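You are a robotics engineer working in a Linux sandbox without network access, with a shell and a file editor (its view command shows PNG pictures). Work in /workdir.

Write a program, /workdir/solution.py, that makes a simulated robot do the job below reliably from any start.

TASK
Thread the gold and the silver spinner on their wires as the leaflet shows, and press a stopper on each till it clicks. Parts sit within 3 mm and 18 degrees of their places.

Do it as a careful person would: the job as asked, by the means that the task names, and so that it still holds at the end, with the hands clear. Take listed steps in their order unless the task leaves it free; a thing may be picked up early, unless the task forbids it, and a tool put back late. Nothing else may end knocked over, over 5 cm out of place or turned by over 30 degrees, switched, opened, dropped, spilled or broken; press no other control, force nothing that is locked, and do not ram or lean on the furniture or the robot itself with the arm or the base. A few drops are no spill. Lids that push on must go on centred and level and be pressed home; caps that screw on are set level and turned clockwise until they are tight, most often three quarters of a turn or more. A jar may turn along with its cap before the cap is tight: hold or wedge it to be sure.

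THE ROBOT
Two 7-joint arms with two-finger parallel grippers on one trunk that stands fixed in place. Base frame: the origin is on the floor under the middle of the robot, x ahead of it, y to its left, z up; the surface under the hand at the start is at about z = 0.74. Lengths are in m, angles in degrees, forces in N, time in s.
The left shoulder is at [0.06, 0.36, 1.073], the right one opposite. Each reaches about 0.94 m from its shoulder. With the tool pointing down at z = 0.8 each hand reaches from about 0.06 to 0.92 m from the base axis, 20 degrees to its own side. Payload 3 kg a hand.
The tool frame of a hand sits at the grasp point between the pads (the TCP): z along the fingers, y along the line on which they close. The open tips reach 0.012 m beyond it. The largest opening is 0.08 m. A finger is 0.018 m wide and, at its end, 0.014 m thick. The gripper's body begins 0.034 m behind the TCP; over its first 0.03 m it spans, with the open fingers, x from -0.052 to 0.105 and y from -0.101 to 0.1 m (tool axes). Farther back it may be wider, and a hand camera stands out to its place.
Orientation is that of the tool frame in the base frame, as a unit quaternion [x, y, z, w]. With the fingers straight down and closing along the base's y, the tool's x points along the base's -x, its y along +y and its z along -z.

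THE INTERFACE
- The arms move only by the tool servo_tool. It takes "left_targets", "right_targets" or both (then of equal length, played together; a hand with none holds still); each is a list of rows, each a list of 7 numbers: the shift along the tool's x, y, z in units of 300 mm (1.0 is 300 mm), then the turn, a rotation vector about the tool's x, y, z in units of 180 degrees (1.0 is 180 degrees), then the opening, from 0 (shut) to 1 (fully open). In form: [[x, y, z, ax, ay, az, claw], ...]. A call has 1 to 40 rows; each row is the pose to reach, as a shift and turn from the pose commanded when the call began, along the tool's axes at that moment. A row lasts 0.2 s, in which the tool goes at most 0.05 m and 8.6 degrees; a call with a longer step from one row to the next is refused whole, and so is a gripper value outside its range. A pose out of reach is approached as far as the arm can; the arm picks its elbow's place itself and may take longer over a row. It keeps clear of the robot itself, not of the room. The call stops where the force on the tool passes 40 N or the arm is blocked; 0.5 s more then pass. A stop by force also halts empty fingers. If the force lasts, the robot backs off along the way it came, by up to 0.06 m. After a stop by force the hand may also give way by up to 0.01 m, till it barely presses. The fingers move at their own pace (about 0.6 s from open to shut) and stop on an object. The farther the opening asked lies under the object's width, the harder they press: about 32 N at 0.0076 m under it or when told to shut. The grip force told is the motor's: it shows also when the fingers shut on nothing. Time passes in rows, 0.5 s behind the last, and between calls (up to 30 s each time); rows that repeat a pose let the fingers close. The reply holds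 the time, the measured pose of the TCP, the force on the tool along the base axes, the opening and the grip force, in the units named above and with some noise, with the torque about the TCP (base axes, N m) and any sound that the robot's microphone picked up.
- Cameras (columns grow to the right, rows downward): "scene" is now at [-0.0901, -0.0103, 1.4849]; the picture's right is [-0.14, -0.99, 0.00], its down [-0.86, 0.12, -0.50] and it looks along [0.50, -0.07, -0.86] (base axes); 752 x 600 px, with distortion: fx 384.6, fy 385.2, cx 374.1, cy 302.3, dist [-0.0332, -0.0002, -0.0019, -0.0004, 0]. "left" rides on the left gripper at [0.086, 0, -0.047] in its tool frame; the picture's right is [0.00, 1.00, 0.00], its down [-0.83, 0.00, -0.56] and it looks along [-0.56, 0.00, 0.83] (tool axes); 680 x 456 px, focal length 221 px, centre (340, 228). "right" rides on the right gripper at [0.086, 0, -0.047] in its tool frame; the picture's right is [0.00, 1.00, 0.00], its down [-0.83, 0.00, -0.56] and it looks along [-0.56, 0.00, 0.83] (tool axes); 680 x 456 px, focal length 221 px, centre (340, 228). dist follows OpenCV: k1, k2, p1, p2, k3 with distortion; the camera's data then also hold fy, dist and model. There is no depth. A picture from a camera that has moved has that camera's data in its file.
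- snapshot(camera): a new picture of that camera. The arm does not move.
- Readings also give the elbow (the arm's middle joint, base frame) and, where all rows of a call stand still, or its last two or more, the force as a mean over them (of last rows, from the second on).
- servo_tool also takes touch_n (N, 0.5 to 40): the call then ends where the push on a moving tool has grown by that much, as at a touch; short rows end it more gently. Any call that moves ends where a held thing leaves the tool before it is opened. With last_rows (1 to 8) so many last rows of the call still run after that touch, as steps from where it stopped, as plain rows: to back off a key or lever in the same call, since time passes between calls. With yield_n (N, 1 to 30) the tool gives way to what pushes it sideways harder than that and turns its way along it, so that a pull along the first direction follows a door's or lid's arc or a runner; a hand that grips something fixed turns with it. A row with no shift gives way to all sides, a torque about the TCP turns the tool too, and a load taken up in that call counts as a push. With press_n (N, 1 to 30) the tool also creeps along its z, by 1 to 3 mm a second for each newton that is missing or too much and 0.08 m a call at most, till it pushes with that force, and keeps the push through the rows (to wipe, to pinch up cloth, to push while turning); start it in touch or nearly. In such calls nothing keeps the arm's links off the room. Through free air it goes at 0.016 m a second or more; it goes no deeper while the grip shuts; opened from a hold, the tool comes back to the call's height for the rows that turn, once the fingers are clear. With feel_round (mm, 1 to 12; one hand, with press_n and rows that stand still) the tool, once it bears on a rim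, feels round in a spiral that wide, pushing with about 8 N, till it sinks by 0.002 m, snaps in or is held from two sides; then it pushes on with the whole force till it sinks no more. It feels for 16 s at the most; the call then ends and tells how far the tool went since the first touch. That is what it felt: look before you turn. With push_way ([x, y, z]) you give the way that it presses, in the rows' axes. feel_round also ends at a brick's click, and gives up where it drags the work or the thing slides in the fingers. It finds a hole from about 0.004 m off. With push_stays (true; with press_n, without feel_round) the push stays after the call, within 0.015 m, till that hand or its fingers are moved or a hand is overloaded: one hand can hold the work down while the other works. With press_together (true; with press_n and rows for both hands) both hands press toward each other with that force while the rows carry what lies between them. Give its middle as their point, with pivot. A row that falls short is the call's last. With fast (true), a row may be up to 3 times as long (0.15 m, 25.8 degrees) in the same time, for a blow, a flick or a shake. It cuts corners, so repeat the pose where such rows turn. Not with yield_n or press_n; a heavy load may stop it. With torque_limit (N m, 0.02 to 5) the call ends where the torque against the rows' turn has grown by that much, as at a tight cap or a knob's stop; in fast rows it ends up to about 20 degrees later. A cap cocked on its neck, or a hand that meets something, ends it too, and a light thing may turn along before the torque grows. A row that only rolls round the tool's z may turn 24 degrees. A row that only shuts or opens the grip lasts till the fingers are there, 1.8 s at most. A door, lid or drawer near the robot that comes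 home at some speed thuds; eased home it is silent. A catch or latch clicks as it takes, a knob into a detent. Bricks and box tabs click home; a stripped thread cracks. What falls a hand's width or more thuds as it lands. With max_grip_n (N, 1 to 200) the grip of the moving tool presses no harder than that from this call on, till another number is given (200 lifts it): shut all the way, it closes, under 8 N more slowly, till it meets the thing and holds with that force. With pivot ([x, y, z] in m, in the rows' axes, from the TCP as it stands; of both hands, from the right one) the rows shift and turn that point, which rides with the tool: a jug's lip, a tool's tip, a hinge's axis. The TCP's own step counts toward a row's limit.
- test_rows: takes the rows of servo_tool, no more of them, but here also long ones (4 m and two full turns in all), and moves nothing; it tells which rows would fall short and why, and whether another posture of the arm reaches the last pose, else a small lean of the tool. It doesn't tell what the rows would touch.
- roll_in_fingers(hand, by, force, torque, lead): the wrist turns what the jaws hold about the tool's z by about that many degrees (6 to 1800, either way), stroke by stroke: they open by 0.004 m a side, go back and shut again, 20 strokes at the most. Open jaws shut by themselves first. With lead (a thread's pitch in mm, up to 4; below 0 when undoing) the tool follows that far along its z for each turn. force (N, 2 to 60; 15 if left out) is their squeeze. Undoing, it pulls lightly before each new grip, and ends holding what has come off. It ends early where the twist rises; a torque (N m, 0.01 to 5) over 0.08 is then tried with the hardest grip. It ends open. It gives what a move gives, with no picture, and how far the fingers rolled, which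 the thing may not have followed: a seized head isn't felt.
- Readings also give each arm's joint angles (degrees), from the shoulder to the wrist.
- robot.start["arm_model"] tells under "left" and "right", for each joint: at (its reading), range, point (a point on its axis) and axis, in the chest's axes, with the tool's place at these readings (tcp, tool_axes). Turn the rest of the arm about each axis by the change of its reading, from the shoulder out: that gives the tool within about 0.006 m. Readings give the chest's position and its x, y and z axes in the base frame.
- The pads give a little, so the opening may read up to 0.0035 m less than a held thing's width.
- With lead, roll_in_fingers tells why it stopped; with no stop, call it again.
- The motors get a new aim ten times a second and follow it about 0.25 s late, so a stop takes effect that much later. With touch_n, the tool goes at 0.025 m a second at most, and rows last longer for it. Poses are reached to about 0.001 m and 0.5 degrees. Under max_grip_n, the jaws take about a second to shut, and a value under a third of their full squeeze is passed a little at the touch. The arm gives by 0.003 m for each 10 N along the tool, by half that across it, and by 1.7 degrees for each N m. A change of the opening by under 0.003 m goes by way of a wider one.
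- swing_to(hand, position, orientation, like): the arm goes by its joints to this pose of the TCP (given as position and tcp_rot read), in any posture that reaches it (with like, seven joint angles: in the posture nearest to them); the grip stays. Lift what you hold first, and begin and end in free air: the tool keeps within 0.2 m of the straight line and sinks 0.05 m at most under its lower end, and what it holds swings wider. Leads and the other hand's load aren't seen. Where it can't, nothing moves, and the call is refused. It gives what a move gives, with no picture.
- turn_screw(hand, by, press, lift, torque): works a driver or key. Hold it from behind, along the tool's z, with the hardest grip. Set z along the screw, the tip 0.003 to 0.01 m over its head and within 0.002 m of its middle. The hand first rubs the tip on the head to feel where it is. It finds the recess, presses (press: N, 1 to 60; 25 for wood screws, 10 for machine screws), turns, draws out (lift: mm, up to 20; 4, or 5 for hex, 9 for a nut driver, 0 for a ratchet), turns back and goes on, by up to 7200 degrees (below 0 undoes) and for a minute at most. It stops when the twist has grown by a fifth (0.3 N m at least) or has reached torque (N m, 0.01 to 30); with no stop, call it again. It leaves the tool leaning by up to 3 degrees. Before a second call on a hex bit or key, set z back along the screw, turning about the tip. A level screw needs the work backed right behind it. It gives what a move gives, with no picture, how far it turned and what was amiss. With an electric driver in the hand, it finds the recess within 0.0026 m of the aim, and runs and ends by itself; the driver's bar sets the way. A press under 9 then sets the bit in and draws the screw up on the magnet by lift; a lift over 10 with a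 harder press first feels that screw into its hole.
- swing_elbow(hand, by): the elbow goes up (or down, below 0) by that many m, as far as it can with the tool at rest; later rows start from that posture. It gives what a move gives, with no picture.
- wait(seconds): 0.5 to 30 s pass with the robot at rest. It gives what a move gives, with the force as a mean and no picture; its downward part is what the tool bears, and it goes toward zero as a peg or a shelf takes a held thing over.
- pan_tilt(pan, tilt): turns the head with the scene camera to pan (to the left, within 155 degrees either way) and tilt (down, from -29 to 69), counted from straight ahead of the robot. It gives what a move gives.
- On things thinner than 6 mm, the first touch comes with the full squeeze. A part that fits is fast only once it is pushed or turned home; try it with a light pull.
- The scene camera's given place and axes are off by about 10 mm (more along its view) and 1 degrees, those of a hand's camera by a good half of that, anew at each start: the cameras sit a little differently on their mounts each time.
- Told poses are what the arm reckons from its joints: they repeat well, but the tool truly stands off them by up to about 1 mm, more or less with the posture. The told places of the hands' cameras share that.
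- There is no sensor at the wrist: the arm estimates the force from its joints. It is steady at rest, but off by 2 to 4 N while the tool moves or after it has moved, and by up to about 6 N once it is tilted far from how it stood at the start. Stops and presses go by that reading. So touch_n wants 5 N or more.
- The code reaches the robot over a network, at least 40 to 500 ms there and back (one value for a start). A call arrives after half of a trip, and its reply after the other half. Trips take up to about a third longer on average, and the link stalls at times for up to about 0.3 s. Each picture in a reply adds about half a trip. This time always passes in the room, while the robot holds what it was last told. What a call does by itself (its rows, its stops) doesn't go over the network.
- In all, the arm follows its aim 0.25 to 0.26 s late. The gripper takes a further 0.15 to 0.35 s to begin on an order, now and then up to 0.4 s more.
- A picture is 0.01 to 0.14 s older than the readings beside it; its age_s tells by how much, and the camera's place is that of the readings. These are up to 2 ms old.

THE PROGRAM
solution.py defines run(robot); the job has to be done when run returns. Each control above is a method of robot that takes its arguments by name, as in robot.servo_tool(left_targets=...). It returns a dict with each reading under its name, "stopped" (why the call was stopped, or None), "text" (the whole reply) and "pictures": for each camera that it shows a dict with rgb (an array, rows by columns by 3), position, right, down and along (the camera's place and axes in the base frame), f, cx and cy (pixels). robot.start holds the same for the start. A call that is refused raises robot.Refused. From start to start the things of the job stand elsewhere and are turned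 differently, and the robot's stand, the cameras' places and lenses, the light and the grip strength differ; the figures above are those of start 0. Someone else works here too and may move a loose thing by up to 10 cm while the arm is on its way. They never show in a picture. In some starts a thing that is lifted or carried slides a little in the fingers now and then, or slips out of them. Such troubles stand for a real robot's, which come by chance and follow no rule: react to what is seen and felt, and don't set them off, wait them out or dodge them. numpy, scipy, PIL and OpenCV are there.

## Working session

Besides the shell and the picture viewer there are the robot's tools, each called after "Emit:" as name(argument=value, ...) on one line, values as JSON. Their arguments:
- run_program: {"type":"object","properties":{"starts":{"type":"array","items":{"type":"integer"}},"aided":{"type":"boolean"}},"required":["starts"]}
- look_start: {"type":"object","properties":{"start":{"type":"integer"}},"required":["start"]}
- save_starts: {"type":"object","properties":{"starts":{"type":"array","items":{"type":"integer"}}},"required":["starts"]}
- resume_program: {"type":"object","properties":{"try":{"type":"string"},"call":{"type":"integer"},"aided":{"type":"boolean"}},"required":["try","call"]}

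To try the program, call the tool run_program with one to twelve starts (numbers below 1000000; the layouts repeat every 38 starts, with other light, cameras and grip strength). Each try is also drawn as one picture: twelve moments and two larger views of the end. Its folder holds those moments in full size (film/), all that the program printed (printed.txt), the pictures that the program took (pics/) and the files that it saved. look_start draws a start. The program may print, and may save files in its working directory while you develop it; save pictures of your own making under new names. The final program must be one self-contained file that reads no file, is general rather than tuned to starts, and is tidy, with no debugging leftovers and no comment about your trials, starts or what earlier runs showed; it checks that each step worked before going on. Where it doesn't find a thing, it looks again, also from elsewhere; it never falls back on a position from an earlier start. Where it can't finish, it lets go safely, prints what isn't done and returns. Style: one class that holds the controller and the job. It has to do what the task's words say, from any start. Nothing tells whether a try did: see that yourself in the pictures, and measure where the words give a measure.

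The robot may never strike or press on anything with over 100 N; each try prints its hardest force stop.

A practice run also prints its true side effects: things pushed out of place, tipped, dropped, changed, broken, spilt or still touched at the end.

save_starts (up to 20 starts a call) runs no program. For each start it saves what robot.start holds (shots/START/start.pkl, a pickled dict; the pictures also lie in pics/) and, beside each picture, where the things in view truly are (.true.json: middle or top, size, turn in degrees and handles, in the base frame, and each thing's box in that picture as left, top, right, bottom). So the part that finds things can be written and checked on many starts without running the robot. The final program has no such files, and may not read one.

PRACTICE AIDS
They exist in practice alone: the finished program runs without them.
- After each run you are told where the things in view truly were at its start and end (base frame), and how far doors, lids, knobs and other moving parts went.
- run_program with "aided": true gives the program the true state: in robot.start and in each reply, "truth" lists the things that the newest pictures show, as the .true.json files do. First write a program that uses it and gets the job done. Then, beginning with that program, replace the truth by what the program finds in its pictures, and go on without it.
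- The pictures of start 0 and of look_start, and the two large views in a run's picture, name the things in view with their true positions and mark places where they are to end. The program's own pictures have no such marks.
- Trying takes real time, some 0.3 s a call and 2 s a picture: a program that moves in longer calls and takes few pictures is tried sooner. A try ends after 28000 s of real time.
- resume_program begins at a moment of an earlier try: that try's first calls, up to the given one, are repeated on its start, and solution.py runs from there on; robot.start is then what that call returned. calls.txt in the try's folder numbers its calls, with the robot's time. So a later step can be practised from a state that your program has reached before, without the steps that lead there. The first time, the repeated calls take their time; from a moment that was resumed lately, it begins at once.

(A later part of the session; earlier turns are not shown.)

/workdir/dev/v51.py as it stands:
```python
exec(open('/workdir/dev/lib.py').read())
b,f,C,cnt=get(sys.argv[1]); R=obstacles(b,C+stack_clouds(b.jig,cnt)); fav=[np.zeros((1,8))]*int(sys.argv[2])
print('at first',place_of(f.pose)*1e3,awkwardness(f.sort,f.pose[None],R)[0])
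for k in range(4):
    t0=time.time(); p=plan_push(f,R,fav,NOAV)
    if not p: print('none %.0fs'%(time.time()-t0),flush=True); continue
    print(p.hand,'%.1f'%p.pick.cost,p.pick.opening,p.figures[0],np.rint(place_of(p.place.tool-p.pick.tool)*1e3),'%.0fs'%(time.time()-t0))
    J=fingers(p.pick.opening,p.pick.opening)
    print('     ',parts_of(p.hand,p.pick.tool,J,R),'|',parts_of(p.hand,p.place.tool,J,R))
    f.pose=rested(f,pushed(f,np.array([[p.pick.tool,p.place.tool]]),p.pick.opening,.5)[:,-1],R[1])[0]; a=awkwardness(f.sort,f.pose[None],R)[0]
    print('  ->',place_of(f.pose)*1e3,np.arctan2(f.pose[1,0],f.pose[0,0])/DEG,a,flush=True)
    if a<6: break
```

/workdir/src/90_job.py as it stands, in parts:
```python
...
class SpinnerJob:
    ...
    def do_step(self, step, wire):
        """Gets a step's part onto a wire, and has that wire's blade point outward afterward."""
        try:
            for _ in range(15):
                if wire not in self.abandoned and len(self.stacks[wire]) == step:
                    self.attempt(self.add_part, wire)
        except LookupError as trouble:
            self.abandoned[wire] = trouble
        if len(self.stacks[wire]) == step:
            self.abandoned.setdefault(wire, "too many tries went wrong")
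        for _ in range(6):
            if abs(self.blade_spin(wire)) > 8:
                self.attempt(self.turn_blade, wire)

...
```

```bash
cd /workdir; pkill -f v51.py; sleep 1; pkill -f v51.py; sed -i 's/            for _ in range(15):/            for _ in range(20):/' src/90_job.py; diff old/src_033/90_job.py src/90_job.py; cat src/*.py dev/trace.py > solution.py; pgrep -af v51
```

```text
609c609
<             for _ in range(15):
---
>             for _ in range(20):
```

Emit:
run_program(starts=[157,160], aided=true)

```text
start 157: the program ran to its end; ended at 1608 s after 929 calls; force stops 0; side effects: none; picture: runs/036_start157/film.png
truly, at the start (base frame, m): spinner jig middle [0.741, 0.011, 0.811], turned -77.0 degrees; red bead middle [0.88, 0.219, 0.747], turned -179.0 degrees; brass spinner body middle [0.675, 0.357, 0.753], turned 74.0 degrees; yellow bead middle [0.802, 0.139, 0.746], turned 86.0 degrees; black bead middle [0.783, 0.187, 0.76], turned 90.0 degrees; gold spinner blade middle [0.586, 0.244, 0.745], turned -124.0 degrees; orange bead middle [0.713, 0.247, 0.76], turned 90.0 degrees; green bead middle [0.58, -0.057, 0.747], turned 40.0 degrees; nickel spinner body middle [0.728, -0.378, 0.753], turned 65.0 degrees; white bead middle [0.845, -0.223, 0.746], turned -77.0 degrees; blue bead middle [0.783, -0.183, 0.76], turned -90.0 degrees; silver spinner blade middle [0.666, -0.145, 0.75], turned 55.0 degrees; pink bead middle [0.713, -0.243, 0.76], turned -90.0 degrees; wire stopper middle [0.868, 0.045, 0.746], turned -137.0 degrees; wire stopper middle [0.813, -0.235, 0.755], turned -115.0 degrees; silver spinner board middle [0.738, -0.243, 0.769], turned -90.0 degrees
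truly, at the end (base frame, m): spinner jig middle [0.752, -0.028, 0.811], turned -76.0 degrees; red bead middle [0.739, 0.025, 0.794], turned 170.0 degrees; brass spinner body middle [0.739, 0.025, 0.815], turned 64.0 degrees; yellow bead middle [0.739, 0.026, 0.834], turned 88.0 degrees; black bead middle [0.739, 0.026, 0.845], turned 93.0 degrees; gold spinner blade middle [0.736, 0.037, 0.84], turned 98.0 degrees; orange bead middle [0.739, 0.026, 0.867], turned 84.0 degrees; green bead middle [0.764, -0.08, 0.794], turned 30.0 degrees; nickel spinner body middle [0.765, -0.08, 0.815], turned 64.0 degrees; white bead middle [0.764, -0.081, 0.834], turned -72.0 degrees; silver spinner blade middle [0.766, -0.092, 0.84], turned -80.0 degrees; wire stopper middle [0.764, -0.081, 0.881], turned -137.0 degrees; wire stopper middle [0.739, 0.026, 0.881], turned -121.0 degrees

start 160: the program ran to its end; ended at 3674 s after 1490 calls; force stops 2, the hardest at 40 N; side effects: none; picture: runs/036_start160/film.png
truly, at the start (base frame, m): spinner jig middle [0.776, 0.001, 0.811], turned -96.0 degrees; red bead middle [0.892, -0.083, 0.747], turned -163.0 degrees; brass spinner body middle [0.717, 0.381, 0.753], turned -18.0 degrees; yellow bead middle [0.685, 0.264, 0.746], turned -18.0 degrees; gold spinner blade middle [0.669, 0.141, 0.744], turned 85.0 degrees; orange bead middle [0.771, 0.251, 0.76], turned 88.0 degrees; green bead middle [0.752, -0.127, 0.747], turned -74.0 degrees; nickel spinner body middle [0.852, 0.005, 0.753], turned -114.0 degrees; white bead middle [0.696, -0.026, 0.746], turned -175.0 degrees; silver spinner blade middle [0.794, -0.323, 0.753], turned -54.0 degrees; pink bead middle [0.775, -0.241, 0.76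], turned -96.0 degrees; wire stopper middle [0.645, 0.014, 0.746], turned 70.0 degrees; wire stopper middle [0.699, -0.066, 0.746], turned -101.0 degrees; gold spinner board middle [0.796, 0.25, 0.769], turned -92.0 degrees
truly, at the end (base frame, m): spinner jig middle [0.756, 0.003, 0.811], turned -96.0 degrees; red bead middle [0.926, -0.028, 0.748], turned 55.0 degrees; brass spinner body middle [0.717, 0.381, 0.753], turned -18.0 degrees; black bead middle [0.839, 0.188, 0.76], turned 88.0 degrees; gold spinner blade middle [0.669, 0.141, 0.744], turned 85.0 degrees; green bead middle [0.75, -0.051, 0.794], turned -76.0 degrees; nickel spinner body middle [0.75, -0.052, 0.815], turned 151.0 degrees; white bead middle [0.75, -0.052, 0.834], turned 176.0 degrees; blue bead middle [0.75, -0.051, 0.845], turned -102.0 degrees; silver spinner blade middle [0.749, -0.063, 0.84], turned -97.0 degrees; pink bead middle [0.75, -0.052, 0.867], turned -97.0 degrees; wire stopper middle [0.75, -0.052, 0.881], turned 68.0 degrees; wire stopper middle [0.692, -0.065, 0.746], turned -104.0 degrees
```

```bash
cd /workdir; cp old/solution_033.py solution.py; echo 157; grep -E "Setback|  ! |choose_plan|END" runs/036_start157/out.txt | cut -c1-130 | tail -22; echo 160; grep -E "=====|plan_push|Setback|choose_plan|  ! |END" runs/036_start160/out.txt | cut -c1-140 | head -48; tail -1 runs/036_start160/out.txt; grep -E "  ! " runs/036_start160/out.txt | cut -c1-130 | tail -12; grep -E "===== nickel|plan_push|choose_plan" runs/036_start160/out.txt | awk '/nickel/{f=1} f' | cut -c1-120 | head -20
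```

```text
157
Setback: the green bead isn't where it was seen.
 684  1045   !  snap [728.8  64.6 889.3] [-1.6, 0.4, 4.9]
 697  1092 choose_plan shove 13.2 (50s)
 703  1107 choose_plan push 29.1 (55s)
 716  1159 choose_plan shove 13.7 (53s)
 781  1298 choose_plan push 11.5 (80s)
 793  1343 choose_plan push 10.2 (84s)
 808  1387 choose_plan push 9.4 (79s)
 869  1505   !  snap [763.8 -80.9 890.5] [2.2, 0.0, 0.5]
 929  1608 END cpu 678 [7, 7]
160
   0     0 ===== red bead
  36    53 plan_push r c14.3 o78 lean29 by [-1.3 30. ] -> [894.3 -70.4 747.3] t0 y-26 (50s)
  42    87 choose_plan push 11.3 (80s)
  51   129 plan_push r c12.9 o78 lean27 by [ 4.3 29.7] -> [894.4 -69.4 747.1] t0 y-3 (74s)
  55   129 choose_plan push 10.8 (101s)
  67   203 ===== red bead
  78   216 plan_push r c19.5 o78 lean31 by [-4.4 29.7] -> [893.3 -53.5 747.2] t0 y-12 (70s)
  82   216 choose_plan shove 14.9 (95s)
  85   273 plan_push r c21.0 o78 lean31 by [-2.4 29.9] -> [896.9 -55.5 747. ] t0 y-35 (78s)
  89   273 choose_plan push 15.5 (104s)
  99   342 plan_push r c17.8 o78 lean31 by [-0.2 30. ] -> [896.9 -57.6 747.4] t0 y-30 (81s)
 103   342 choose_plan push 14.4 (107s)
 115   415 ===== red bead
 127   434 plan_push NONE (15s)
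Setback: there is no way to grip the red bead.
 138   467 ===== red bead
 148   478 plan_push NONE (15s)
Setback: there is no way to grip the red bead.
 159   510 ===== red bead
 169   522 plan_push NONE (14s)
Setback: there is no way to grip the red bead.
 180   553 ===== red bead
 190   564 plan_push NONE (14s)
Setback: there is no way to grip the red bead.
 201   595 ===== red bead
 211   606 plan_push NONE (13s)
Setback: there is no way to grip the red bead.
 222   636 ===== red bead
 232   648 plan_push NONE (13s)
Setback: there is no way to grip the red bead.
 243   678 ===== red bead
 253   689 plan_push NONE (12s)
Setback: there is no way to grip the red bead.
 264   718 ===== red bead
 274   729 plan_push NONE (31s)
Setback: there is no way to grip the red bead.
 285   775 ===== red bead
 295   786 plan_push NONE (30s)
Setback: there is no way to grip the red bead.
 306   832 ===== red bead
 316   844 plan_push NONE (32s)
Setback: there is no way to grip the red bead.
 327   889 ===== red bead
 337   901 plan_push NONE (35s)
Setback: there is no way to grip the red bead.
 348   947 ===== red bead
 358   958 plan_push NONE (39s)
Setback: there is no way to grip the red bead.
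1490  3674 END cpu 3469 [0, 7]
1177  3237   ! row 5 (left hand): F passed its limit at 40 N (the readings are  None [697.6   9.5 762.6] [0.4, 1.4, 0.3]
1178  3239   ! row 4 (left hand): F passed its limit at 40 N (the readings are  None [698.9   8.4 762.7] [-0.3, -1.3, 0.3]
1477  3656   !  snap [750.2 -52.7 888. ] [1.5, 2.7, 0.5]
 536  1399 ===== nickel body
 536  1399 plan_push NONE (50s)
 538  1399 choose_plan shove 14.4 (86s)
 543  1436 plan_push NONE (49s)
 545  1436 choose_plan shove 14.4 (83s)
 574  1515 ===== nickel body
 578  1515 plan_push r c13.9 o78 lean23 by [-1.8 35. ] -> [851.9  26.5 752.9] t0 y-8 (60s)
 582  1552 choose_plan push 11.1 (61s)
 596  1571 plan_push r c13.4 o78 lean21 by [-7.6 29. ] -> [847.8  22.2 753.9] t0 y-0 (100s)
 600  1604 choose_plan push 11.0 (102s)
 612  1626 plan_push r c16.0 o78 lean23 by [ 2.3 29.9] -> [854.   21.  753.8] t0 y-6 (100s)
 616  1658 choose_plan push 11.8 (102s)
 630  1678 plan_push r c13.6 o78 lean23 by [-4.  30.6] -> [849.9  20.4 753.9] t0 y4 (101s)
 634  1712 choose_plan push 11.0 (102s)
 649  1737 ===== nickel body
 659  1749 plan_push NONE (72s)
 673  1807 ===== nickel body
 685  1825 plan_push l c68.3 o6 lean27 by [-11.8 -27.6] -> [846.2  12.5 746.5] t90 y-82 (73s)
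 687  1825 choose_plan push 31.3 (83s)
 703  1892 plan_push l c49.5 o6 lean27 by [-17.9 -25.8] -> [843.2  14.7 744.6] t90 y96 (72s)
```

```bash
cd /workdir; cp -r src old/src_036; cp old/src_033/65_push.py old/src_033/90_job.py src/; cat src/*.py > solution.py; diff old/solution_033.py solution.py; python -c "import solution; print('imports')"; awk 'length>120' solution.py | wc -l; cp solution.py old/solution_037.py; rm -rf __pycache__; pgrep -af python
```

```text
618a619,623
> def on_both_arms(clouds):
>     """By hand, points that are given for the right arm; the left arm is its mirror image."""
>     return {hand: sparse(np.vstack(clouds)) * [1, -side, 1] for hand, side in SIDE.items()}
> 
> 
1082c1087
< UPPER_HAND = sparse(np.vstack([
---
> UPPER_HAND = on_both_arms([
1085,1086c1090,1091
<     block((-25, -100, -170), (25, 0, -130), 13), drum(47, -300, -100, 13)]))
< FOREARM = sparse(np.vstack([block((-52, -125, -160), (52, 55, 0), 21), drum(52, -125, 55, 21)[:, [0, 2, 1]]]))
---
>     block((-25, -100, -170), (25, 0, -130), 13), drum(47, -300, -100, 13)])
> FOREARM = on_both_arms([block((-52, -125, -160), (52, 55, 0), 21), drum(52, -125, 55, 21)[:, [0, 2, 1]]])
1132,1133c1137,1138
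<     tips, upper = apply(tools, jaws[:count]), apply(tools, UPPER_HAND[:count])
<     under_arm = headroom(reliefs[14], apply(wrist_of(hand, tools), FOREARM[:count]))
---
>     tips, upper = apply(tools, jaws[:count]), apply(tools, UPPER_HAND[hand][:count])
>     under_arm = headroom(reliefs[14], apply(wrist_of(hand, tools), FOREARM[hand][:count]))
1143,1144c1148,1149
<     return np.minimum(headroom(reliefs[1], apply(tools, UPPER_HAND)),
<                       headroom(reliefs[6], apply(wrist_of(hand, tools), FOREARM))) < -12 * MM
---
>     return np.minimum(headroom(reliefs[1], apply(tools, UPPER_HAND[hand])),
>                       headroom(reliefs[6], apply(wrist_of(hand, tools), FOREARM[hand]))) < -12 * MM
1184c1189
<     body = np.vstack([UPPER_HAND, block((-30, -15 - opening / 2 / MM, 0), (30, 15 + opening / 2 / MM, 40), 15)])
---
>     body = np.vstack([UPPER_HAND[hand], block((-30, -15 - opening / 2 / MM, 0), (30, 15 + opening / 2 / MM, 40), 15)])
1186c1191
<                for points in (apply(tools, body), apply(wrist_of(hand, tools), FOREARM)))
---
>                for points in (apply(tools, body), apply(wrist_of(hand, tools), FOREARM[hand])))
imports
0
```

Emit:
run_program(starts=[50120,14986,29346,7963,43012,55810,5275,44287,5038,48533])

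```text
start 50120: the program ran to its end; ended at 1279 s after 744 calls; force stops 0; side effects: none; picture: runs/037_start50120/film.png
truly, at the start (base frame, m): spinner jig middle [0.68, -0.007, 0.811], turned -90.0 degrees; red bead middle [0.698, 0.124, 0.747], turned 10.0 degrees; brass spinner body middle [0.646, 0.374, 0.753], turned -18.0 degrees; yellow bead middle [0.816, 0.065, 0.746], turned 116.0 degrees; black bead middle [0.733, 0.187, 0.76], turned 90.0 degrees; gold spinner blade middle [0.735, 0.344, 0.75], turned 107.0 degrees; orange bead middle [0.663, 0.247, 0.76], turned 90.0 degrees; green bead middle [0.881, -0.262, 0.747], turned 50.0 degrees; nickel spinner body middle [0.545, -0.174, 0.753], turned -93.0 degrees; white bead middle [0.69, -0.178, 0.755], turned 106.0 degrees; blue bead middle [0.757, -0.196, 0.76], turned -80.0 degrees; silver spinner blade middle [0.606, -0.072, 0.744], turned -117.0 degrees; pink bead middle [0.699, -0.267, 0.76], turned -80.0 degrees; wire stopper middle [0.747, 0.081, 0.746], turned 92.0 degrees; wire stopper middle [0.649, -0.264, 0.755], turned 12.0 degrees; gold spinner board middle [0.688, 0.247, 0.769], turned -90.0 degrees
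truly, at the end (base frame, m): spinner jig middle [0.68, -0.007, 0.811], turned -90.0 degrees; red bead middle [0.68, 0.049, 0.794], turned 15.0 degrees; brass spinner body middle [0.68, 0.048, 0.815], turned -23.0 degrees; yellow bead middle [0.68, 0.049, 0.834], turned 117.0 degrees; black bead middle [0.679, 0.048, 0.845], turned 97.0 degrees; gold spinner blade middle [0.679, 0.06, 0.84], turned 92.0 degrees; orange bead middle [0.679, 0.049, 0.867], turned 82.0 degrees; green bead middle [0.68, -0.061, 0.794], turned 129.0 degrees; nickel spinner body middle [0.68, -0.062, 0.815], turned -98.0 degrees; white bead middle [0.68, -0.062, 0.834], turned 112.0 degrees; blue bead middle [0.681, -0.062, 0.845], turned -73.0 degrees; silver spinner blade middle [0.68, -0.073, 0.84], turned -95.0 degrees; pink bead middle [0.68, -0.062, 0.867], turned -74.0 degrees; wire stopper middle [0.68, -0.062, 0.881], turned 83.0 degrees; wire stopper middle [0.68, 0.048, 0.881], turned 14.0 degrees

start 14986: the program ran to its end; ended at 1082 s after 760 calls; force stops 0; side effects: none; picture: runs/037_start14986/film.png
truly, at the start (base frame, m): spinner jig middle [0.665, -0.067, 0.811], turned -168.0 degrees; red bead middle [0.806, -0.074, 0.747], turned -124.0 degrees; brass spinner body middle [0.852, 0.14, 0.753], turned -142.0 degrees; yellow bead middle [0.851, 0.286, 0.746], turned 52.0 degrees; black bead middle [0.783, 0.137, 0.76], turned 90.0 degrees; gold spinner blade middle [0.851, 0.238, 0.744], turned -43.0 degrees; orange bead middle [0.713, 0.197, 0.76], turned 90.0 degrees; green bead middle [0.86, -0.286, 0.747], turned 73.0 degrees; nickel spinner body middle [0.618, 0.078, 0.753], turned -26.0 degrees; white bead middle [0.606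, -0.154, 0.746], turned 107.0 degrees; blue bead middle [0.808, -0.214, 0.76], turned -93.0 degrees; silver spinner blade middle [0.628, -0.289, 0.744], turned -102.0 degrees; pink bead middle [0.734, -0.27, 0.76], turned -93.0 degrees; wire stopper middle [0.702, 0.119, 0.755], turned -70.0 degrees; wire stopper middle [0.661, -0.421, 0.746], turned 66.0 degrees; gold spinner board middle [0.738, 0.197, 0.769], turned -90.0 degrees
truly, at the end (base frame, m): spinner jig middle [0.665, -0.067, 0.811], turned -168.0 degrees; red bead middle [0.719, -0.056, 0.794], turned -128.0 degrees; brass spinner body middle [0.718, -0.057, 0.815], turned -146.0 degrees; yellow bead middle [0.718, -0.056, 0.834], turned 37.0 degrees; black bead middle [0.719, -0.056, 0.845], turned 91.0 degrees; gold spinner blade middle [0.729, -0.053, 0.84], turned 17.0 degrees; orange bead middle [0.719, -0.056, 0.867], turned 72.0 degrees; green bead middle [0.611, -0.079, 0.794], turned 75.0 degrees; nickel spinner body middle [0.611, -0.079, 0.815], turned -21.0 degrees; white bead middle [0.61, -0.078, 0.834], turned 108.0 degrees; blue bead middle [0.611, -0.079, 0.845], turned -92.0 degrees; silver spinner blade middle [0.6, -0.082, 0.84], turned -166.0 degrees; pink bead middle [0.611, -0.079, 0.867], turned -93.0 degrees; wire stopper middle [0.611, -0.079, 0.881], turned -70.0 degrees; wire stopper middle [0.718, -0.056, 0.881], turned 62.0 degrees

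start 29346: the program ran to its end; ended at 1506 s after 882 calls; force stops 0; side effects: none; picture: runs/037_start29346/film.png
truly, at the start (base frame, m): spinner jig middle [0.614, 0.042, 0.811], turned 179.0 degrees; red bead middle [0.633, 0.325, 0.747], turned -162.0 degrees; brass spinner body middle [0.623, -0.081, 0.753], turned 45.0 degrees; yellow bead middle [0.749, 0.321, 0.755], turned 68.0 degrees; black bead middle [0.801, 0.163, 0.76], turned 87.0 degrees; gold spinner blade middle [0.793, 0.024, 0.744], turned 16.0 degrees; orange bead middle [0.734, 0.226, 0.76], turned 87.0 degrees; green bead middle [0.767, -0.238, 0.756], turned 110.0 degrees; nickel spinner body middle [0.6, -0.147, 0.753], turned 138.0 degrees; white bead middle [0.81, -0.383, 0.746], turned -16.0 degrees; blue bead middle [0.809, -0.192, 0.76], turned -91.0 degrees; silver spinner blade middle [0.601, -0.236, 0.744], turned 65.0 degrees; pink bead middle [0.738, -0.251, 0.76], turned -91.0 degrees; wire stopper middle [0.613, 0.265, 0.746], turned -82.0 degrees; wire stopper middle [0.741, -0.13, 0.746], turned -18.0 degrees; gold spinner board middle [0.759, 0.225, 0.769], turned -93.0 degrees
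truly, at the end (base frame, m): spinner jig middle [0.614, 0.042, 0.811], turned 179.0 degrees; red bead middle [0.67, 0.04, 0.794], turned 175.0 degrees; brass spinner body middle [0.67, 0.041, 0.815], turned 43.0 degrees; yellow bead middle [0.669, 0.04, 0.834], turned 63.0 degrees; black bead middle [0.67, 0.041, 0.845], turned 87.0 degrees; gold spinner blade middle [0.68, 0.04, 0.84], turned -1.0 degrees; orange bead middle [0.669, 0.041, 0.867], turned 85.0 degrees; green bead middle [0.559, 0.043, 0.794], turned 103.0 degrees; nickel spinner body middle [0.56, 0.043, 0.815], turned 126.0 degrees; white bead middle [0.559, 0.043, 0.834], turned -13.0 degrees; blue bead middle [0.56, 0.042, 0.845], turned -89.0 degrees; silver spinner blade middle [0.548, 0.043, 0.84], turned 180.0 degrees; pink bead middle [0.559, 0.043, 0.867], turned -84.0 degrees; wire stopper middle [0.669, 0.04, 0.881], turned -76.0 degrees; wire stopper middle [0.559, 0.043, 0.881], turned -14.0 degrees
Setback: the red bead isn't where it was seen.
Setback: the gold blade is not in the fingers.

start 7963: the program ran to its end; ended at 1676 s after 1088 calls; force stops 0; side effects: none; picture: runs/037_start7963/film.png
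truly, at the start (base frame, m): spinner jig middle [0.594, -0.029, 0.811], turned -63.0 degrees; red bead middle [0.584, 0.303, 0.748], turned 35.0 degrees; brass spinner body middle [0.812, 0.315, 0.753], turned 50.0 degrees; yellow bead middle [0.771, 0.122, 0.755], turned 69.0 degrees; black bead middle [0.733, 0.137, 0.76], turned 90.0 degrees; gold spinner blade middle [0.553, 0.164, 0.744], turned 119.0 degrees; orange bead middle [0.663, 0.197, 0.76], turned 90.0 degrees; green bead middle [0.741, 0.021, 0.747], turned 135.0 degrees; nickel spinner body middle [0.641, -0.417, 0.753], turned -53.0 degrees; white bead middle [0.772, -0.382, 0.755], turned -155.0 degrees; blue bead middle [0.733, -0.233, 0.76], turned -90.0 degrees; silver spinner blade middle [0.833, -0.193, 0.747], turned -79.0 degrees; pink bead middle [0.663, -0.293, 0.76], turned -90.0 degrees; wire stopper middle [0.735, 0.069, 0.746], turned -175.0 degrees; wire stopper middle [0.805, -0.304, 0.746], turned 158.0 degrees; gold spinner board middle [0.688, 0.197, 0.769], turned -90.0 degrees
truly, at the end (base frame, m): spinner jig middle [0.594, -0.029, 0.811], turned -63.0 degrees; red bead middle [0.569, 0.02, 0.794], turned 42.0 degrees; brass spinner body middle [0.569, 0.02, 0.815], turned 46.0 degrees; yellow bead middle [0.57, 0.02, 0.834], turned 78.0 degrees; black bead middle [0.568, 0.02, 0.845], turned 90.0 degrees; gold spinner blade middle [0.564, 0.03, 0.84], turned 117.0 degrees; orange bead middle [0.568, 0.02, 0.867], turned 84.0 degrees; green bead middle [0.618, -0.078, 0.794], turned 141.0 degrees; nickel spinner body middle [0.619, -0.079, 0.815], turned -57.0 degrees; white bead middle [0.618, -0.078, 0.834], turned -157.0 degrees; silver spinner blade middle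 [0.623, -0.089, 0.84], turned -66.0 degrees; wire stopper middle [0.569, 0.02, 0.881], turned -176.0 degrees; wire stopper middle [0.619, -0.078, 0.881], turned 45.0 degrees
Setback: the grey stopper isn't where it was seen.
Setback: the grey stopper can't be brought over its wire.
Setback: the grey stopper can't be brought over its wire.
Setback: the grey stopper can't be brought over its wire.

start 43012: the program ran to its end; ended at 1073 s after 742 calls; force stops 0; side effects: none; picture: runs/037_start43012/film.png
truly, at the start (base frame, m): spinner jig middle [0.584, 0.011, 0.811], turned -168.0 degrees; red bead middle [0.556, 0.102, 0.747], turned -20.0 degrees; brass spinner body middle [0.598, 0.295, 0.762], turned 67.0 degrees; yellow bead middle [0.805, 0.045, 0.746], turned 3.0 degrees; black bead middle [0.726, 0.166, 0.76], turned 91.0 degrees; gold spinner blade middle [0.74, 0.401, 0.744], turned 15.0 degrees; orange bead middle [0.655, 0.226, 0.76], turned 91.0 degrees; green bead middle [0.787, -0.281, 0.747], turned -114.0 degrees; nickel spinner body middle [0.83, -0.224, 0.753], turned -126.0 degrees; white bead middle [0.56, -0.271, 0.746], turned -51.0 degrees; blue bead middle [0.733, -0.183, 0.76], turned -90.0 degrees; silver spinner blade middle [0.648, -0.129, 0.748], turned -77.0 degrees; pink bead middle [0.663, -0.243, 0.76], turned -90.0 degrees; wire stopper middle [0.77, 0.117, 0.746], turned -27.0 degrees; wire stopper middle [0.8, -0.228, 0.746], turned 10.0 degrees; silver spinner board middle [0.688, -0.243, 0.769], turned -90.0 degrees
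truly, at the end (base frame, m): spinner jig middle [0.584, 0.011, 0.811], turned -168.0 degrees; red bead middle [0.637, 0.022, 0.794], turned -24.0 degrees; brass spinner body middle [0.637, 0.022, 0.815], turned 50.0 degrees; yellow bead middle [0.638, 0.022, 0.834], turned -18.0 degrees; black bead middle [0.638, 0.023, 0.845], turned 86.0 degrees; gold spinner blade middle [0.649, 0.023, 0.84], turned 7.0 degrees; orange bead middle [0.638, 0.022, 0.867], turned 93.0 degrees; green bead middle [0.53, -0.001, 0.794], turned -107.0 degrees; nickel spinner body middle [0.53, 0.0, 0.815], turned -103.0 degrees; white bead middle [0.53, 0.0, 0.834], turned -48.0 degrees; blue bead middle [0.53, 0.0, 0.845], turned -101.0 degrees; silver spinner blade middle [0.519, -0.003, 0.84], turned -167.0 degrees; pink bead middle [0.529, 0.0, 0.867], turned -87.0 degrees; wire stopper middle [0.637, 0.022, 0.881], turned -21.0 degrees; wire stopper middle [0.53, 0.0, 0.881], turned 10.0 degrees
Setback: the yellow bead isn't where it was seen.

start 55810: the program ran to its end; ended at 1476 s after 894 calls; force stops 0; side effects: none; picture: runs/037_start55810/film.png
truly, at the start (base frame, m): spinner jig middle [0.566, 0.033, 0.811], turned 14.0 degrees; red bead middle [0.819, 0.319, 0.747], turned 82.0 degrees; brass spinner body middle [0.578, 0.321, 0.753], turned -122.0 degrees; yellow bead middle [0.758, 0.261, 0.755], turned 165.0 degrees; black bead middle [0.744, 0.187, 0.76], turned 89.0 degrees; gold spinner blade middle [0.659, 0.414, 0.744], turned -157.0 degrees; orange bead middle [0.675, 0.248, 0.76], turned 89.0 degrees; green bead middle [0.69, -0.069, 0.747], turned -88.0 degrees; nickel spinner body middle [0.814, -0.189, 0.753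], turned 55.0 degrees; white bead middle [0.827, -0.14, 0.746], turned 126.0 degrees; blue bead middle [0.705, -0.187, 0.76], turned -95.0 degrees; silver spinner blade middle [0.754, -0.011, 0.744], turned 85.0 degrees; pink bead middle [0.63, -0.24, 0.76], turned -95.0 degrees; wire stopper middle [0.554, 0.19, 0.746], turned -55.0 degrees; wire stopper middle [0.795, -0.222, 0.746], turned 34.0 degrees; silver spinner board middle [0.655, -0.242, 0.769], turned -95.0 degrees
truly, at the end (base frame, m): spinner jig middle [0.566, 0.033, 0.811], turned 14.0 degrees; red bead middle [0.514, 0.02, 0.794], turned 83.0 degrees; brass spinner body middle [0.513, 0.02, 0.815], turned -123.0 degrees; yellow bead middle [0.514, 0.019, 0.834], turned 121.0 degrees; black bead middle [0.514, 0.019, 0.845], turned 31.0 degrees; gold spinner blade middle [0.502, 0.016, 0.84], turned -162.0 degrees; orange bead middle [0.513, 0.02, 0.867], turned 95.0 degrees; green bead middle [0.619, 0.046, 0.794], turned -57.0 degrees; nickel spinner body middle [0.619, 0.046, 0.815], turned 61.0 degrees; white bead middle [0.62, 0.047, 0.834], turned 153.0 degrees; silver spinner blade middle [0.631, 0.05, 0.84], turned 15.0 degrees; wire stopper middle [0.62, 0.047, 0.881], turned 78.0 degrees; wire stopper middle [0.513, 0.02, 0.881], turned 34.0 degrees
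Setback: the silver blade is not in the fingers.
Setback: the grey stopper isn't where it was seen.

start 5275: the program ran to its end; ended at 1191 s after 771 calls; force stops 0; side effects: none; picture: runs/037_start5275/film.png
truly, at the start (base frame, m): spinner jig middle [0.635, -0.023, 0.811], turned 52.0 degrees; red bead middle [0.673, 0.238, 0.756], turned 168.0 degrees; brass spinner body middle [0.587, 0.272, 0.762], turned -24.0 degrees; yellow bead middle [0.792, 0.177, 0.746], turned -98.0 degrees; black bead middle [0.719, 0.144, 0.76], turned 91.0 degrees; gold spinner blade middle [0.755, 0.246, 0.75], turned -2.0 degrees; orange bead middle [0.648, 0.203, 0.76], turned 91.0 degrees; green bead middle [0.802, -0.137, 0.747], turned -107.0 degrees; nickel spinner body middle [0.712, -0.173, 0.753], turned 40.0 degrees; white bead middle [0.619, -0.333, 0.755], turned 94.0 degrees; blue bead middle [0.73, -0.241, 0.76], turned -91.0 degrees; silver spinner blade middle [0.844, -0.29, 0.744], turned 176.0 degrees; pink bead middle [0.659, -0.3, 0.76], turned -91.0 degrees; wire stopper middle [0.777, 0.333, 0.746], turned 29.0 degrees; wire stopper middle [0.784, -0.429, 0.746], turned -54.0 degrees; silver spinner board middle [0.684, -0.301, 0.769], turned -91.0 degrees
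truly, at the end (base frame, m): spinner jig middle [0.635, -0.023, 0.811], turned 52.0 degrees; red bead middle [0.601, -0.067, 0.794], turned 159.0 degrees; brass spinner body middle [0.601, -0.067, 0.815], turned -26.0 degrees; yellow bead middle [0.601, -0.066, 0.834], turned -97.0 degrees; black bead middle [0.601, -0.067, 0.845], turned 96.0 degrees; gold spinner blade middle [0.594, -0.075, 0.84], turned -129.0 degrees; orange bead middle [0.601, -0.067, 0.867], turned 82.0 degrees; green bead middle [0.668, 0.021, 0.794], turned -106.0 degrees; nickel spinner body middle [0.669, 0.021, 0.815], turned 37.0 degrees; white bead middle [0.668, 0.021, 0.834], turned 107.0 degrees; blue bead middle [0.668, 0.02, 0.845], turned -91.0 degrees; silver spinner blade middle [0.675, 0.029, 0.84], turned 53.0 degrees; pink bead middle [0.668, 0.021, 0.867], turned -88.0 degrees; wire stopper middle [0.601, -0.067, 0.881], turned 65.0 degrees; wire stopper middle [0.668, 0.02, 0.881], turned -47.0 degrees
Setback: the white bead isn't where it was seen.
Setback: the grey stopper isn't where it was seen.

start 44287: the program ran to its end; ended at 1017 s after 692 calls; force stops 0; side effects: none; picture: runs/037_start44287/film.png
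truly, at the start (base frame, m): spinner jig middle [0.587, 0.048, 0.811], turned -19.0 degrees; red bead middle [0.64, -0.089, 0.747], turned 33.0 degrees; brass spinner body middle [0.686, 0.378, 0.753], turned 58.0 degrees; yellow bead middle [0.735, 0.27, 0.746], turned -8.0 degrees; black bead middle [0.683, 0.187, 0.76], turned 90.0 degrees; gold spinner blade middle [0.564, 0.405, 0.744], turned -57.0 degrees; orange bead middle [0.613, 0.247, 0.76], turned 90.0 degrees; green bead middle [0.563, -0.05, 0.747], turned -38.0 degrees; nickel spinner body middle [0.627, -0.147, 0.762], turned -86.0 degrees; white bead middle [0.76, -0.24, 0.746], turned -4.0 degrees; blue bead middle [0.682, -0.185, 0.76], turned -92.0 degrees; silver spinner blade middle [0.706, -0.136, 0.748], turned -127.0 degrees; pink bead middle [0.61, -0.242, 0.76], turned -92.0 degrees; wire stopper middle [0.771, -0.066, 0.746], turned -162.0 degrees; wire stopper middle [0.515, -0.225, 0.746], turned 143.0 degrees; silver spinner board middle [0.635, -0.243, 0.769], turned -92.0 degrees
truly, at the end (base frame, m): spinner jig middle [0.587, 0.048, 0.811], turned -19.0 degrees; red bead middle [0.535, 0.067, 0.794], turned 33.0 degrees; brass spinner body middle [0.535, 0.066, 0.815], turned 51.0 degrees; yellow bead middle [0.535, 0.066, 0.834], turned -14.0 degrees; black bead middle [0.536, 0.066, 0.845], turned 83.0 degrees; gold spinner blade middle [0.525, 0.07, 0.84], turned 160.0 degrees; orange bead middle [0.534, 0.066, 0.867], turned 89.0 degrees; green bead middle [0.639, 0.031, 0.794], turned -40.0 degrees; nickel spinner body middle [0.64, 0.031, 0.815], turned -88.0 degrees; white bead middle [0.639, 0.031, 0.834], turned 0.0 degrees; blue bead middle [0.64, 0.031,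 0.845], turned -90.0 degrees; silver spinner blade middle [0.65, 0.026, 0.84], turned -26.0 degrees; pink bead middle [0.639, 0.03, 0.867], turned -98.0 degrees; wire stopper middle [0.639, 0.03, 0.881], turned -162.0 degrees; wire stopper middle [0.535, 0.066, 0.881], turned 151.0 degrees

start 5038: the program ran to its end; ended at 1288 s after 821 calls; force stops 0; side effects: none; picture: runs/037_start5038/film.png
truly, at the start (base frame, m): spinner jig middle [0.651, -0.026, 0.811], turned 17.0 degrees; red bead middle [0.625, 0.288, 0.756], turned -77.0 degrees; brass spinner body middle [0.81, 0.213, 0.753], turned -13.0 degrees; yellow bead middle [0.768, 0.254, 0.755], turned 159.0 degrees; black bead middle [0.733, 0.137, 0.76], turned 90.0 degrees; gold spinner blade middle [0.782, 0.149, 0.748], turned -133.0 degrees; orange bead middle [0.663, 0.197, 0.76], turned 90.0 degrees; green bead middle [0.794, -0.117, 0.747], turned 162.0 degrees; nickel spinner body middle [0.758, -0.124, 0.753], turned 42.0 degrees; white bead middle [0.565, -0.122, 0.746], turned 43.0 degrees; blue bead middle [0.74, -0.222, 0.76], turned -81.0 degrees; silver spinner blade middle [0.681, -0.412, 0.747], turned -24.0 degrees; pink bead middle [0.68, -0.292, 0.76], turned -81.0 degrees; wire stopper middle [0.763, 0.322, 0.746], turned 124.0 degrees; wire stopper middle [0.584, -0.373, 0.746], turned 144.0 degrees; gold spinner board middle [0.688, 0.197, 0.769], turned -90.0 degrees
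truly, at the end (base frame, m): spinner jig middle [0.651, -0.026, 0.811], turned 17.0 degrees; red bead middle [0.598, -0.042, 0.794], turned -67.0 degrees; brass spinner body middle [0.599, -0.043, 0.815], turned -20.0 degrees; yellow bead middle [0.599, -0.043, 0.834], turned 162.0 degrees; black bead middle [0.599, -0.042, 0.845], turned 87.0 degrees; gold spinner blade middle [0.588, -0.046, 0.84], turned -163.0 degrees; orange bead middle [0.598, -0.042, 0.867], turned 75.0 degrees; green bead middle [0.703, -0.01, 0.794], turned 160.0 degrees; nickel spinner body middle [0.704, -0.01, 0.815], turned 35.0 degrees; silver spinner blade middle [0.715, -0.007, 0.84], turned 16.0 degrees; wire stopper middle [0.598, -0.042, 0.881], turned 125.0 degrees; wire stopper middle [0.704, -0.01, 0.881], turned 157.0 degrees
Setback: the blue bead is not in the fingers.
Setback: the grey stopper isn't where it was seen.

start 48533: the program ran to its end; ended at 1246 s after 829 calls; force stops 0; side effects: none; picture: runs/037_start48533/film.png
truly, at the start (base frame, m): spinner jig middle [0.673, 0.024, 0.811], turned -179.0 degrees; red bead middle [0.507, 0.243, 0.747], turned 3.0 degrees; brass spinner body middle [0.534, 0.064, 0.753], turned -168.0 degrees; yellow bead middle [0.709, 0.223, 0.755], turned 80.0 degrees; black bead middle [0.683, 0.139, 0.76], turned 93.0 degrees; gold spinner blade middle [0.573, 0.07, 0.747], turned 77.0 degrees; orange bead middle [0.61, 0.196, 0.76], turned 93.0 degrees; green bead middle [0.748, -0.074, 0.747], turned 102.0 degrees; nickel spinner body middle [0.641, -0.248, 0.762], turned -172.0 degrees; white bead middle [0.698, -0.038, 0.746], turned -124.0 degrees; blue bead middle [0.669, -0.201,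 0.76], turned -80.0 degrees; silver spinner blade middle [0.533, -0.099, 0.744], turned 160.0 degrees; pink bead middle [0.611, -0.272, 0.76], turned -80.0 degrees; wire stopper middle [0.681, 0.341, 0.746], turned 2.0 degrees; wire stopper middle [0.643, -0.1, 0.746], turned -23.0 degrees; silver spinner board middle [0.635, -0.268, 0.769], turned -80.0 degrees
truly, at the end (base frame, m): spinner jig middle [0.673, 0.005, 0.811], turned -178.0 degrees; red bead middle [0.728, 0.007, 0.794], turned 4.0 degrees; brass spinner body middle [0.728, 0.007, 0.815], turned -162.0 degrees; yellow bead middle [0.729, 0.007, 0.834], turned 81.0 degrees; black bead middle [0.728, 0.007, 0.845], turned 117.0 degrees; gold spinner blade middle [0.739, 0.008, 0.84], turned 6.0 degrees; orange bead middle [0.728, 0.006, 0.867], turned 95.0 degrees; green bead middle [0.619, 0.004, 0.794], turned 97.0 degrees; nickel spinner body middle [0.619, 0.004, 0.815], turned -164.0 degrees; white bead middle [0.618, 0.004, 0.834], turned -127.0 degrees; silver spinner blade middle [0.607, 0.003, 0.84], turned -180.0 degrees; wire stopper middle [0.618, 0.004, 0.881], turned 2.0 degrees; wire stopper middle [0.728, 0.006, 0.881], turned -16.0 degrees
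```

```bash
cd /workdir; cat dev/fin.py; python dev/fin.py 037
```

```text
import sys,glob,cv2,numpy as np,os
T=[]
for d in sorted(glob.glob('/workdir/runs/%s_*'%sys.argv[1]),key=lambda d:os.path.getmtime(d+'/solution.py')):
    P=sorted([p for p in glob.glob(d+'/pics/*.png') if 'scene' not in p],key=lambda p:int(os.path.basename(p).split('_')[0]))[-2:]
    ims=[cv2.resize(np.uint8(255*(cv2.imread(p)[120:330,290:390]/255)**.7),None,fx=2,fy=2,interpolation=cv2.INTER_CUBIC) for p in P]
    im=np.hstack(ims); cv2.putText(im,d.split('start')[1],(4,16),0,.55,(0,0,255),2); T.append(im)
while len(T)%4: T.append(0*T[0])
cv2.imwrite('/workdir/dev/m.png',np.vstack([np.hstack(T[k:k+4]) for k in range(0,len(T),4)]))
```

View /workdir/dev/m.png

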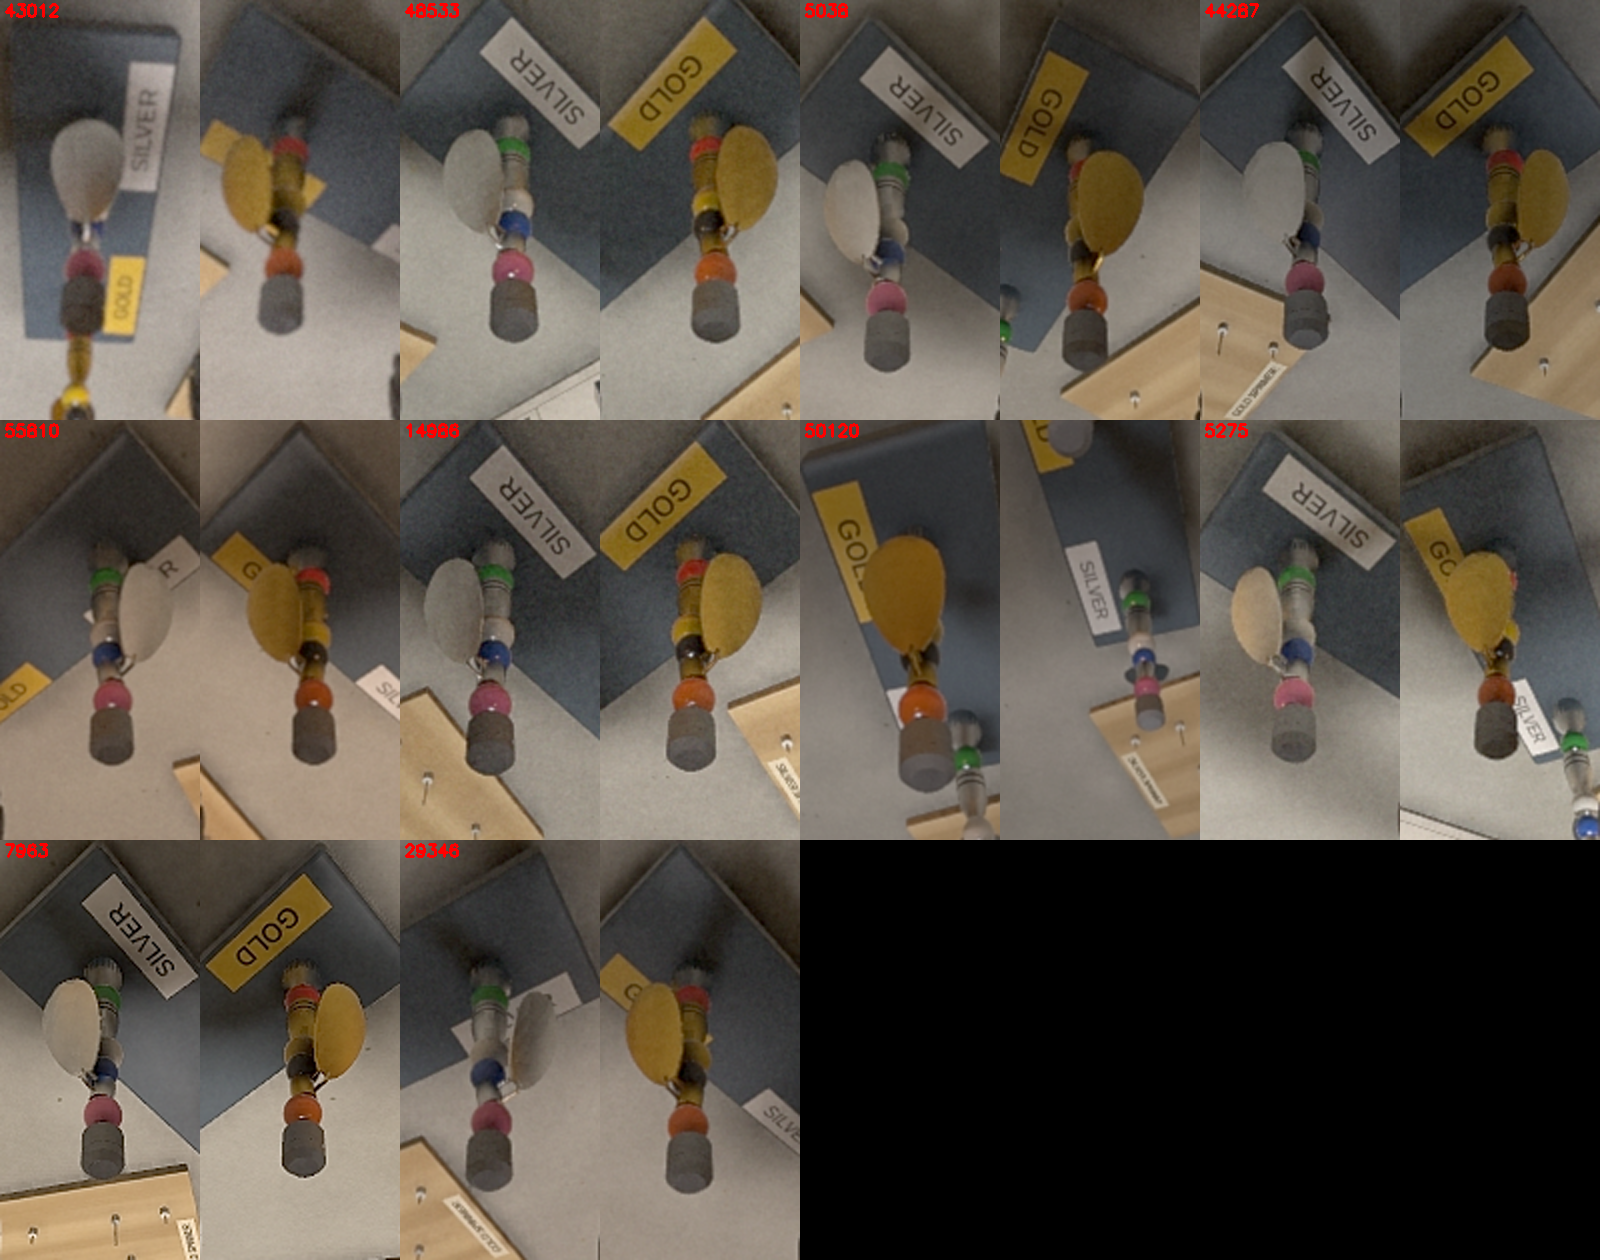

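```bash
cd /workdir; cmp solution.py runs/037_start48533/solution.py && echo identical; grep -nE "^(import|from) |open\(|pickle|truth|print\(" solution.py; grep -c "^class " solution.py; cat runs/037_*/printed.txt | grep -c "Not done"
```

```text
identical
6:import itertools
7:import warnings
8:from types import SimpleNamespace as Record
10:import cv2
11:import numpy as np
12:from scipy import ndimage
13:from scipy.optimize import least_squares
14:from scipy.spatial.transform import Rotation
2126:                print(f"Setback: {trouble}.")
2152:                print(f"Not done: the {name} spinner lacks its {missing}, because {self.abandoned[wire]}.")
2154:                print(f"Not done: the {name} blade doesn't point outward.")
1
0
```

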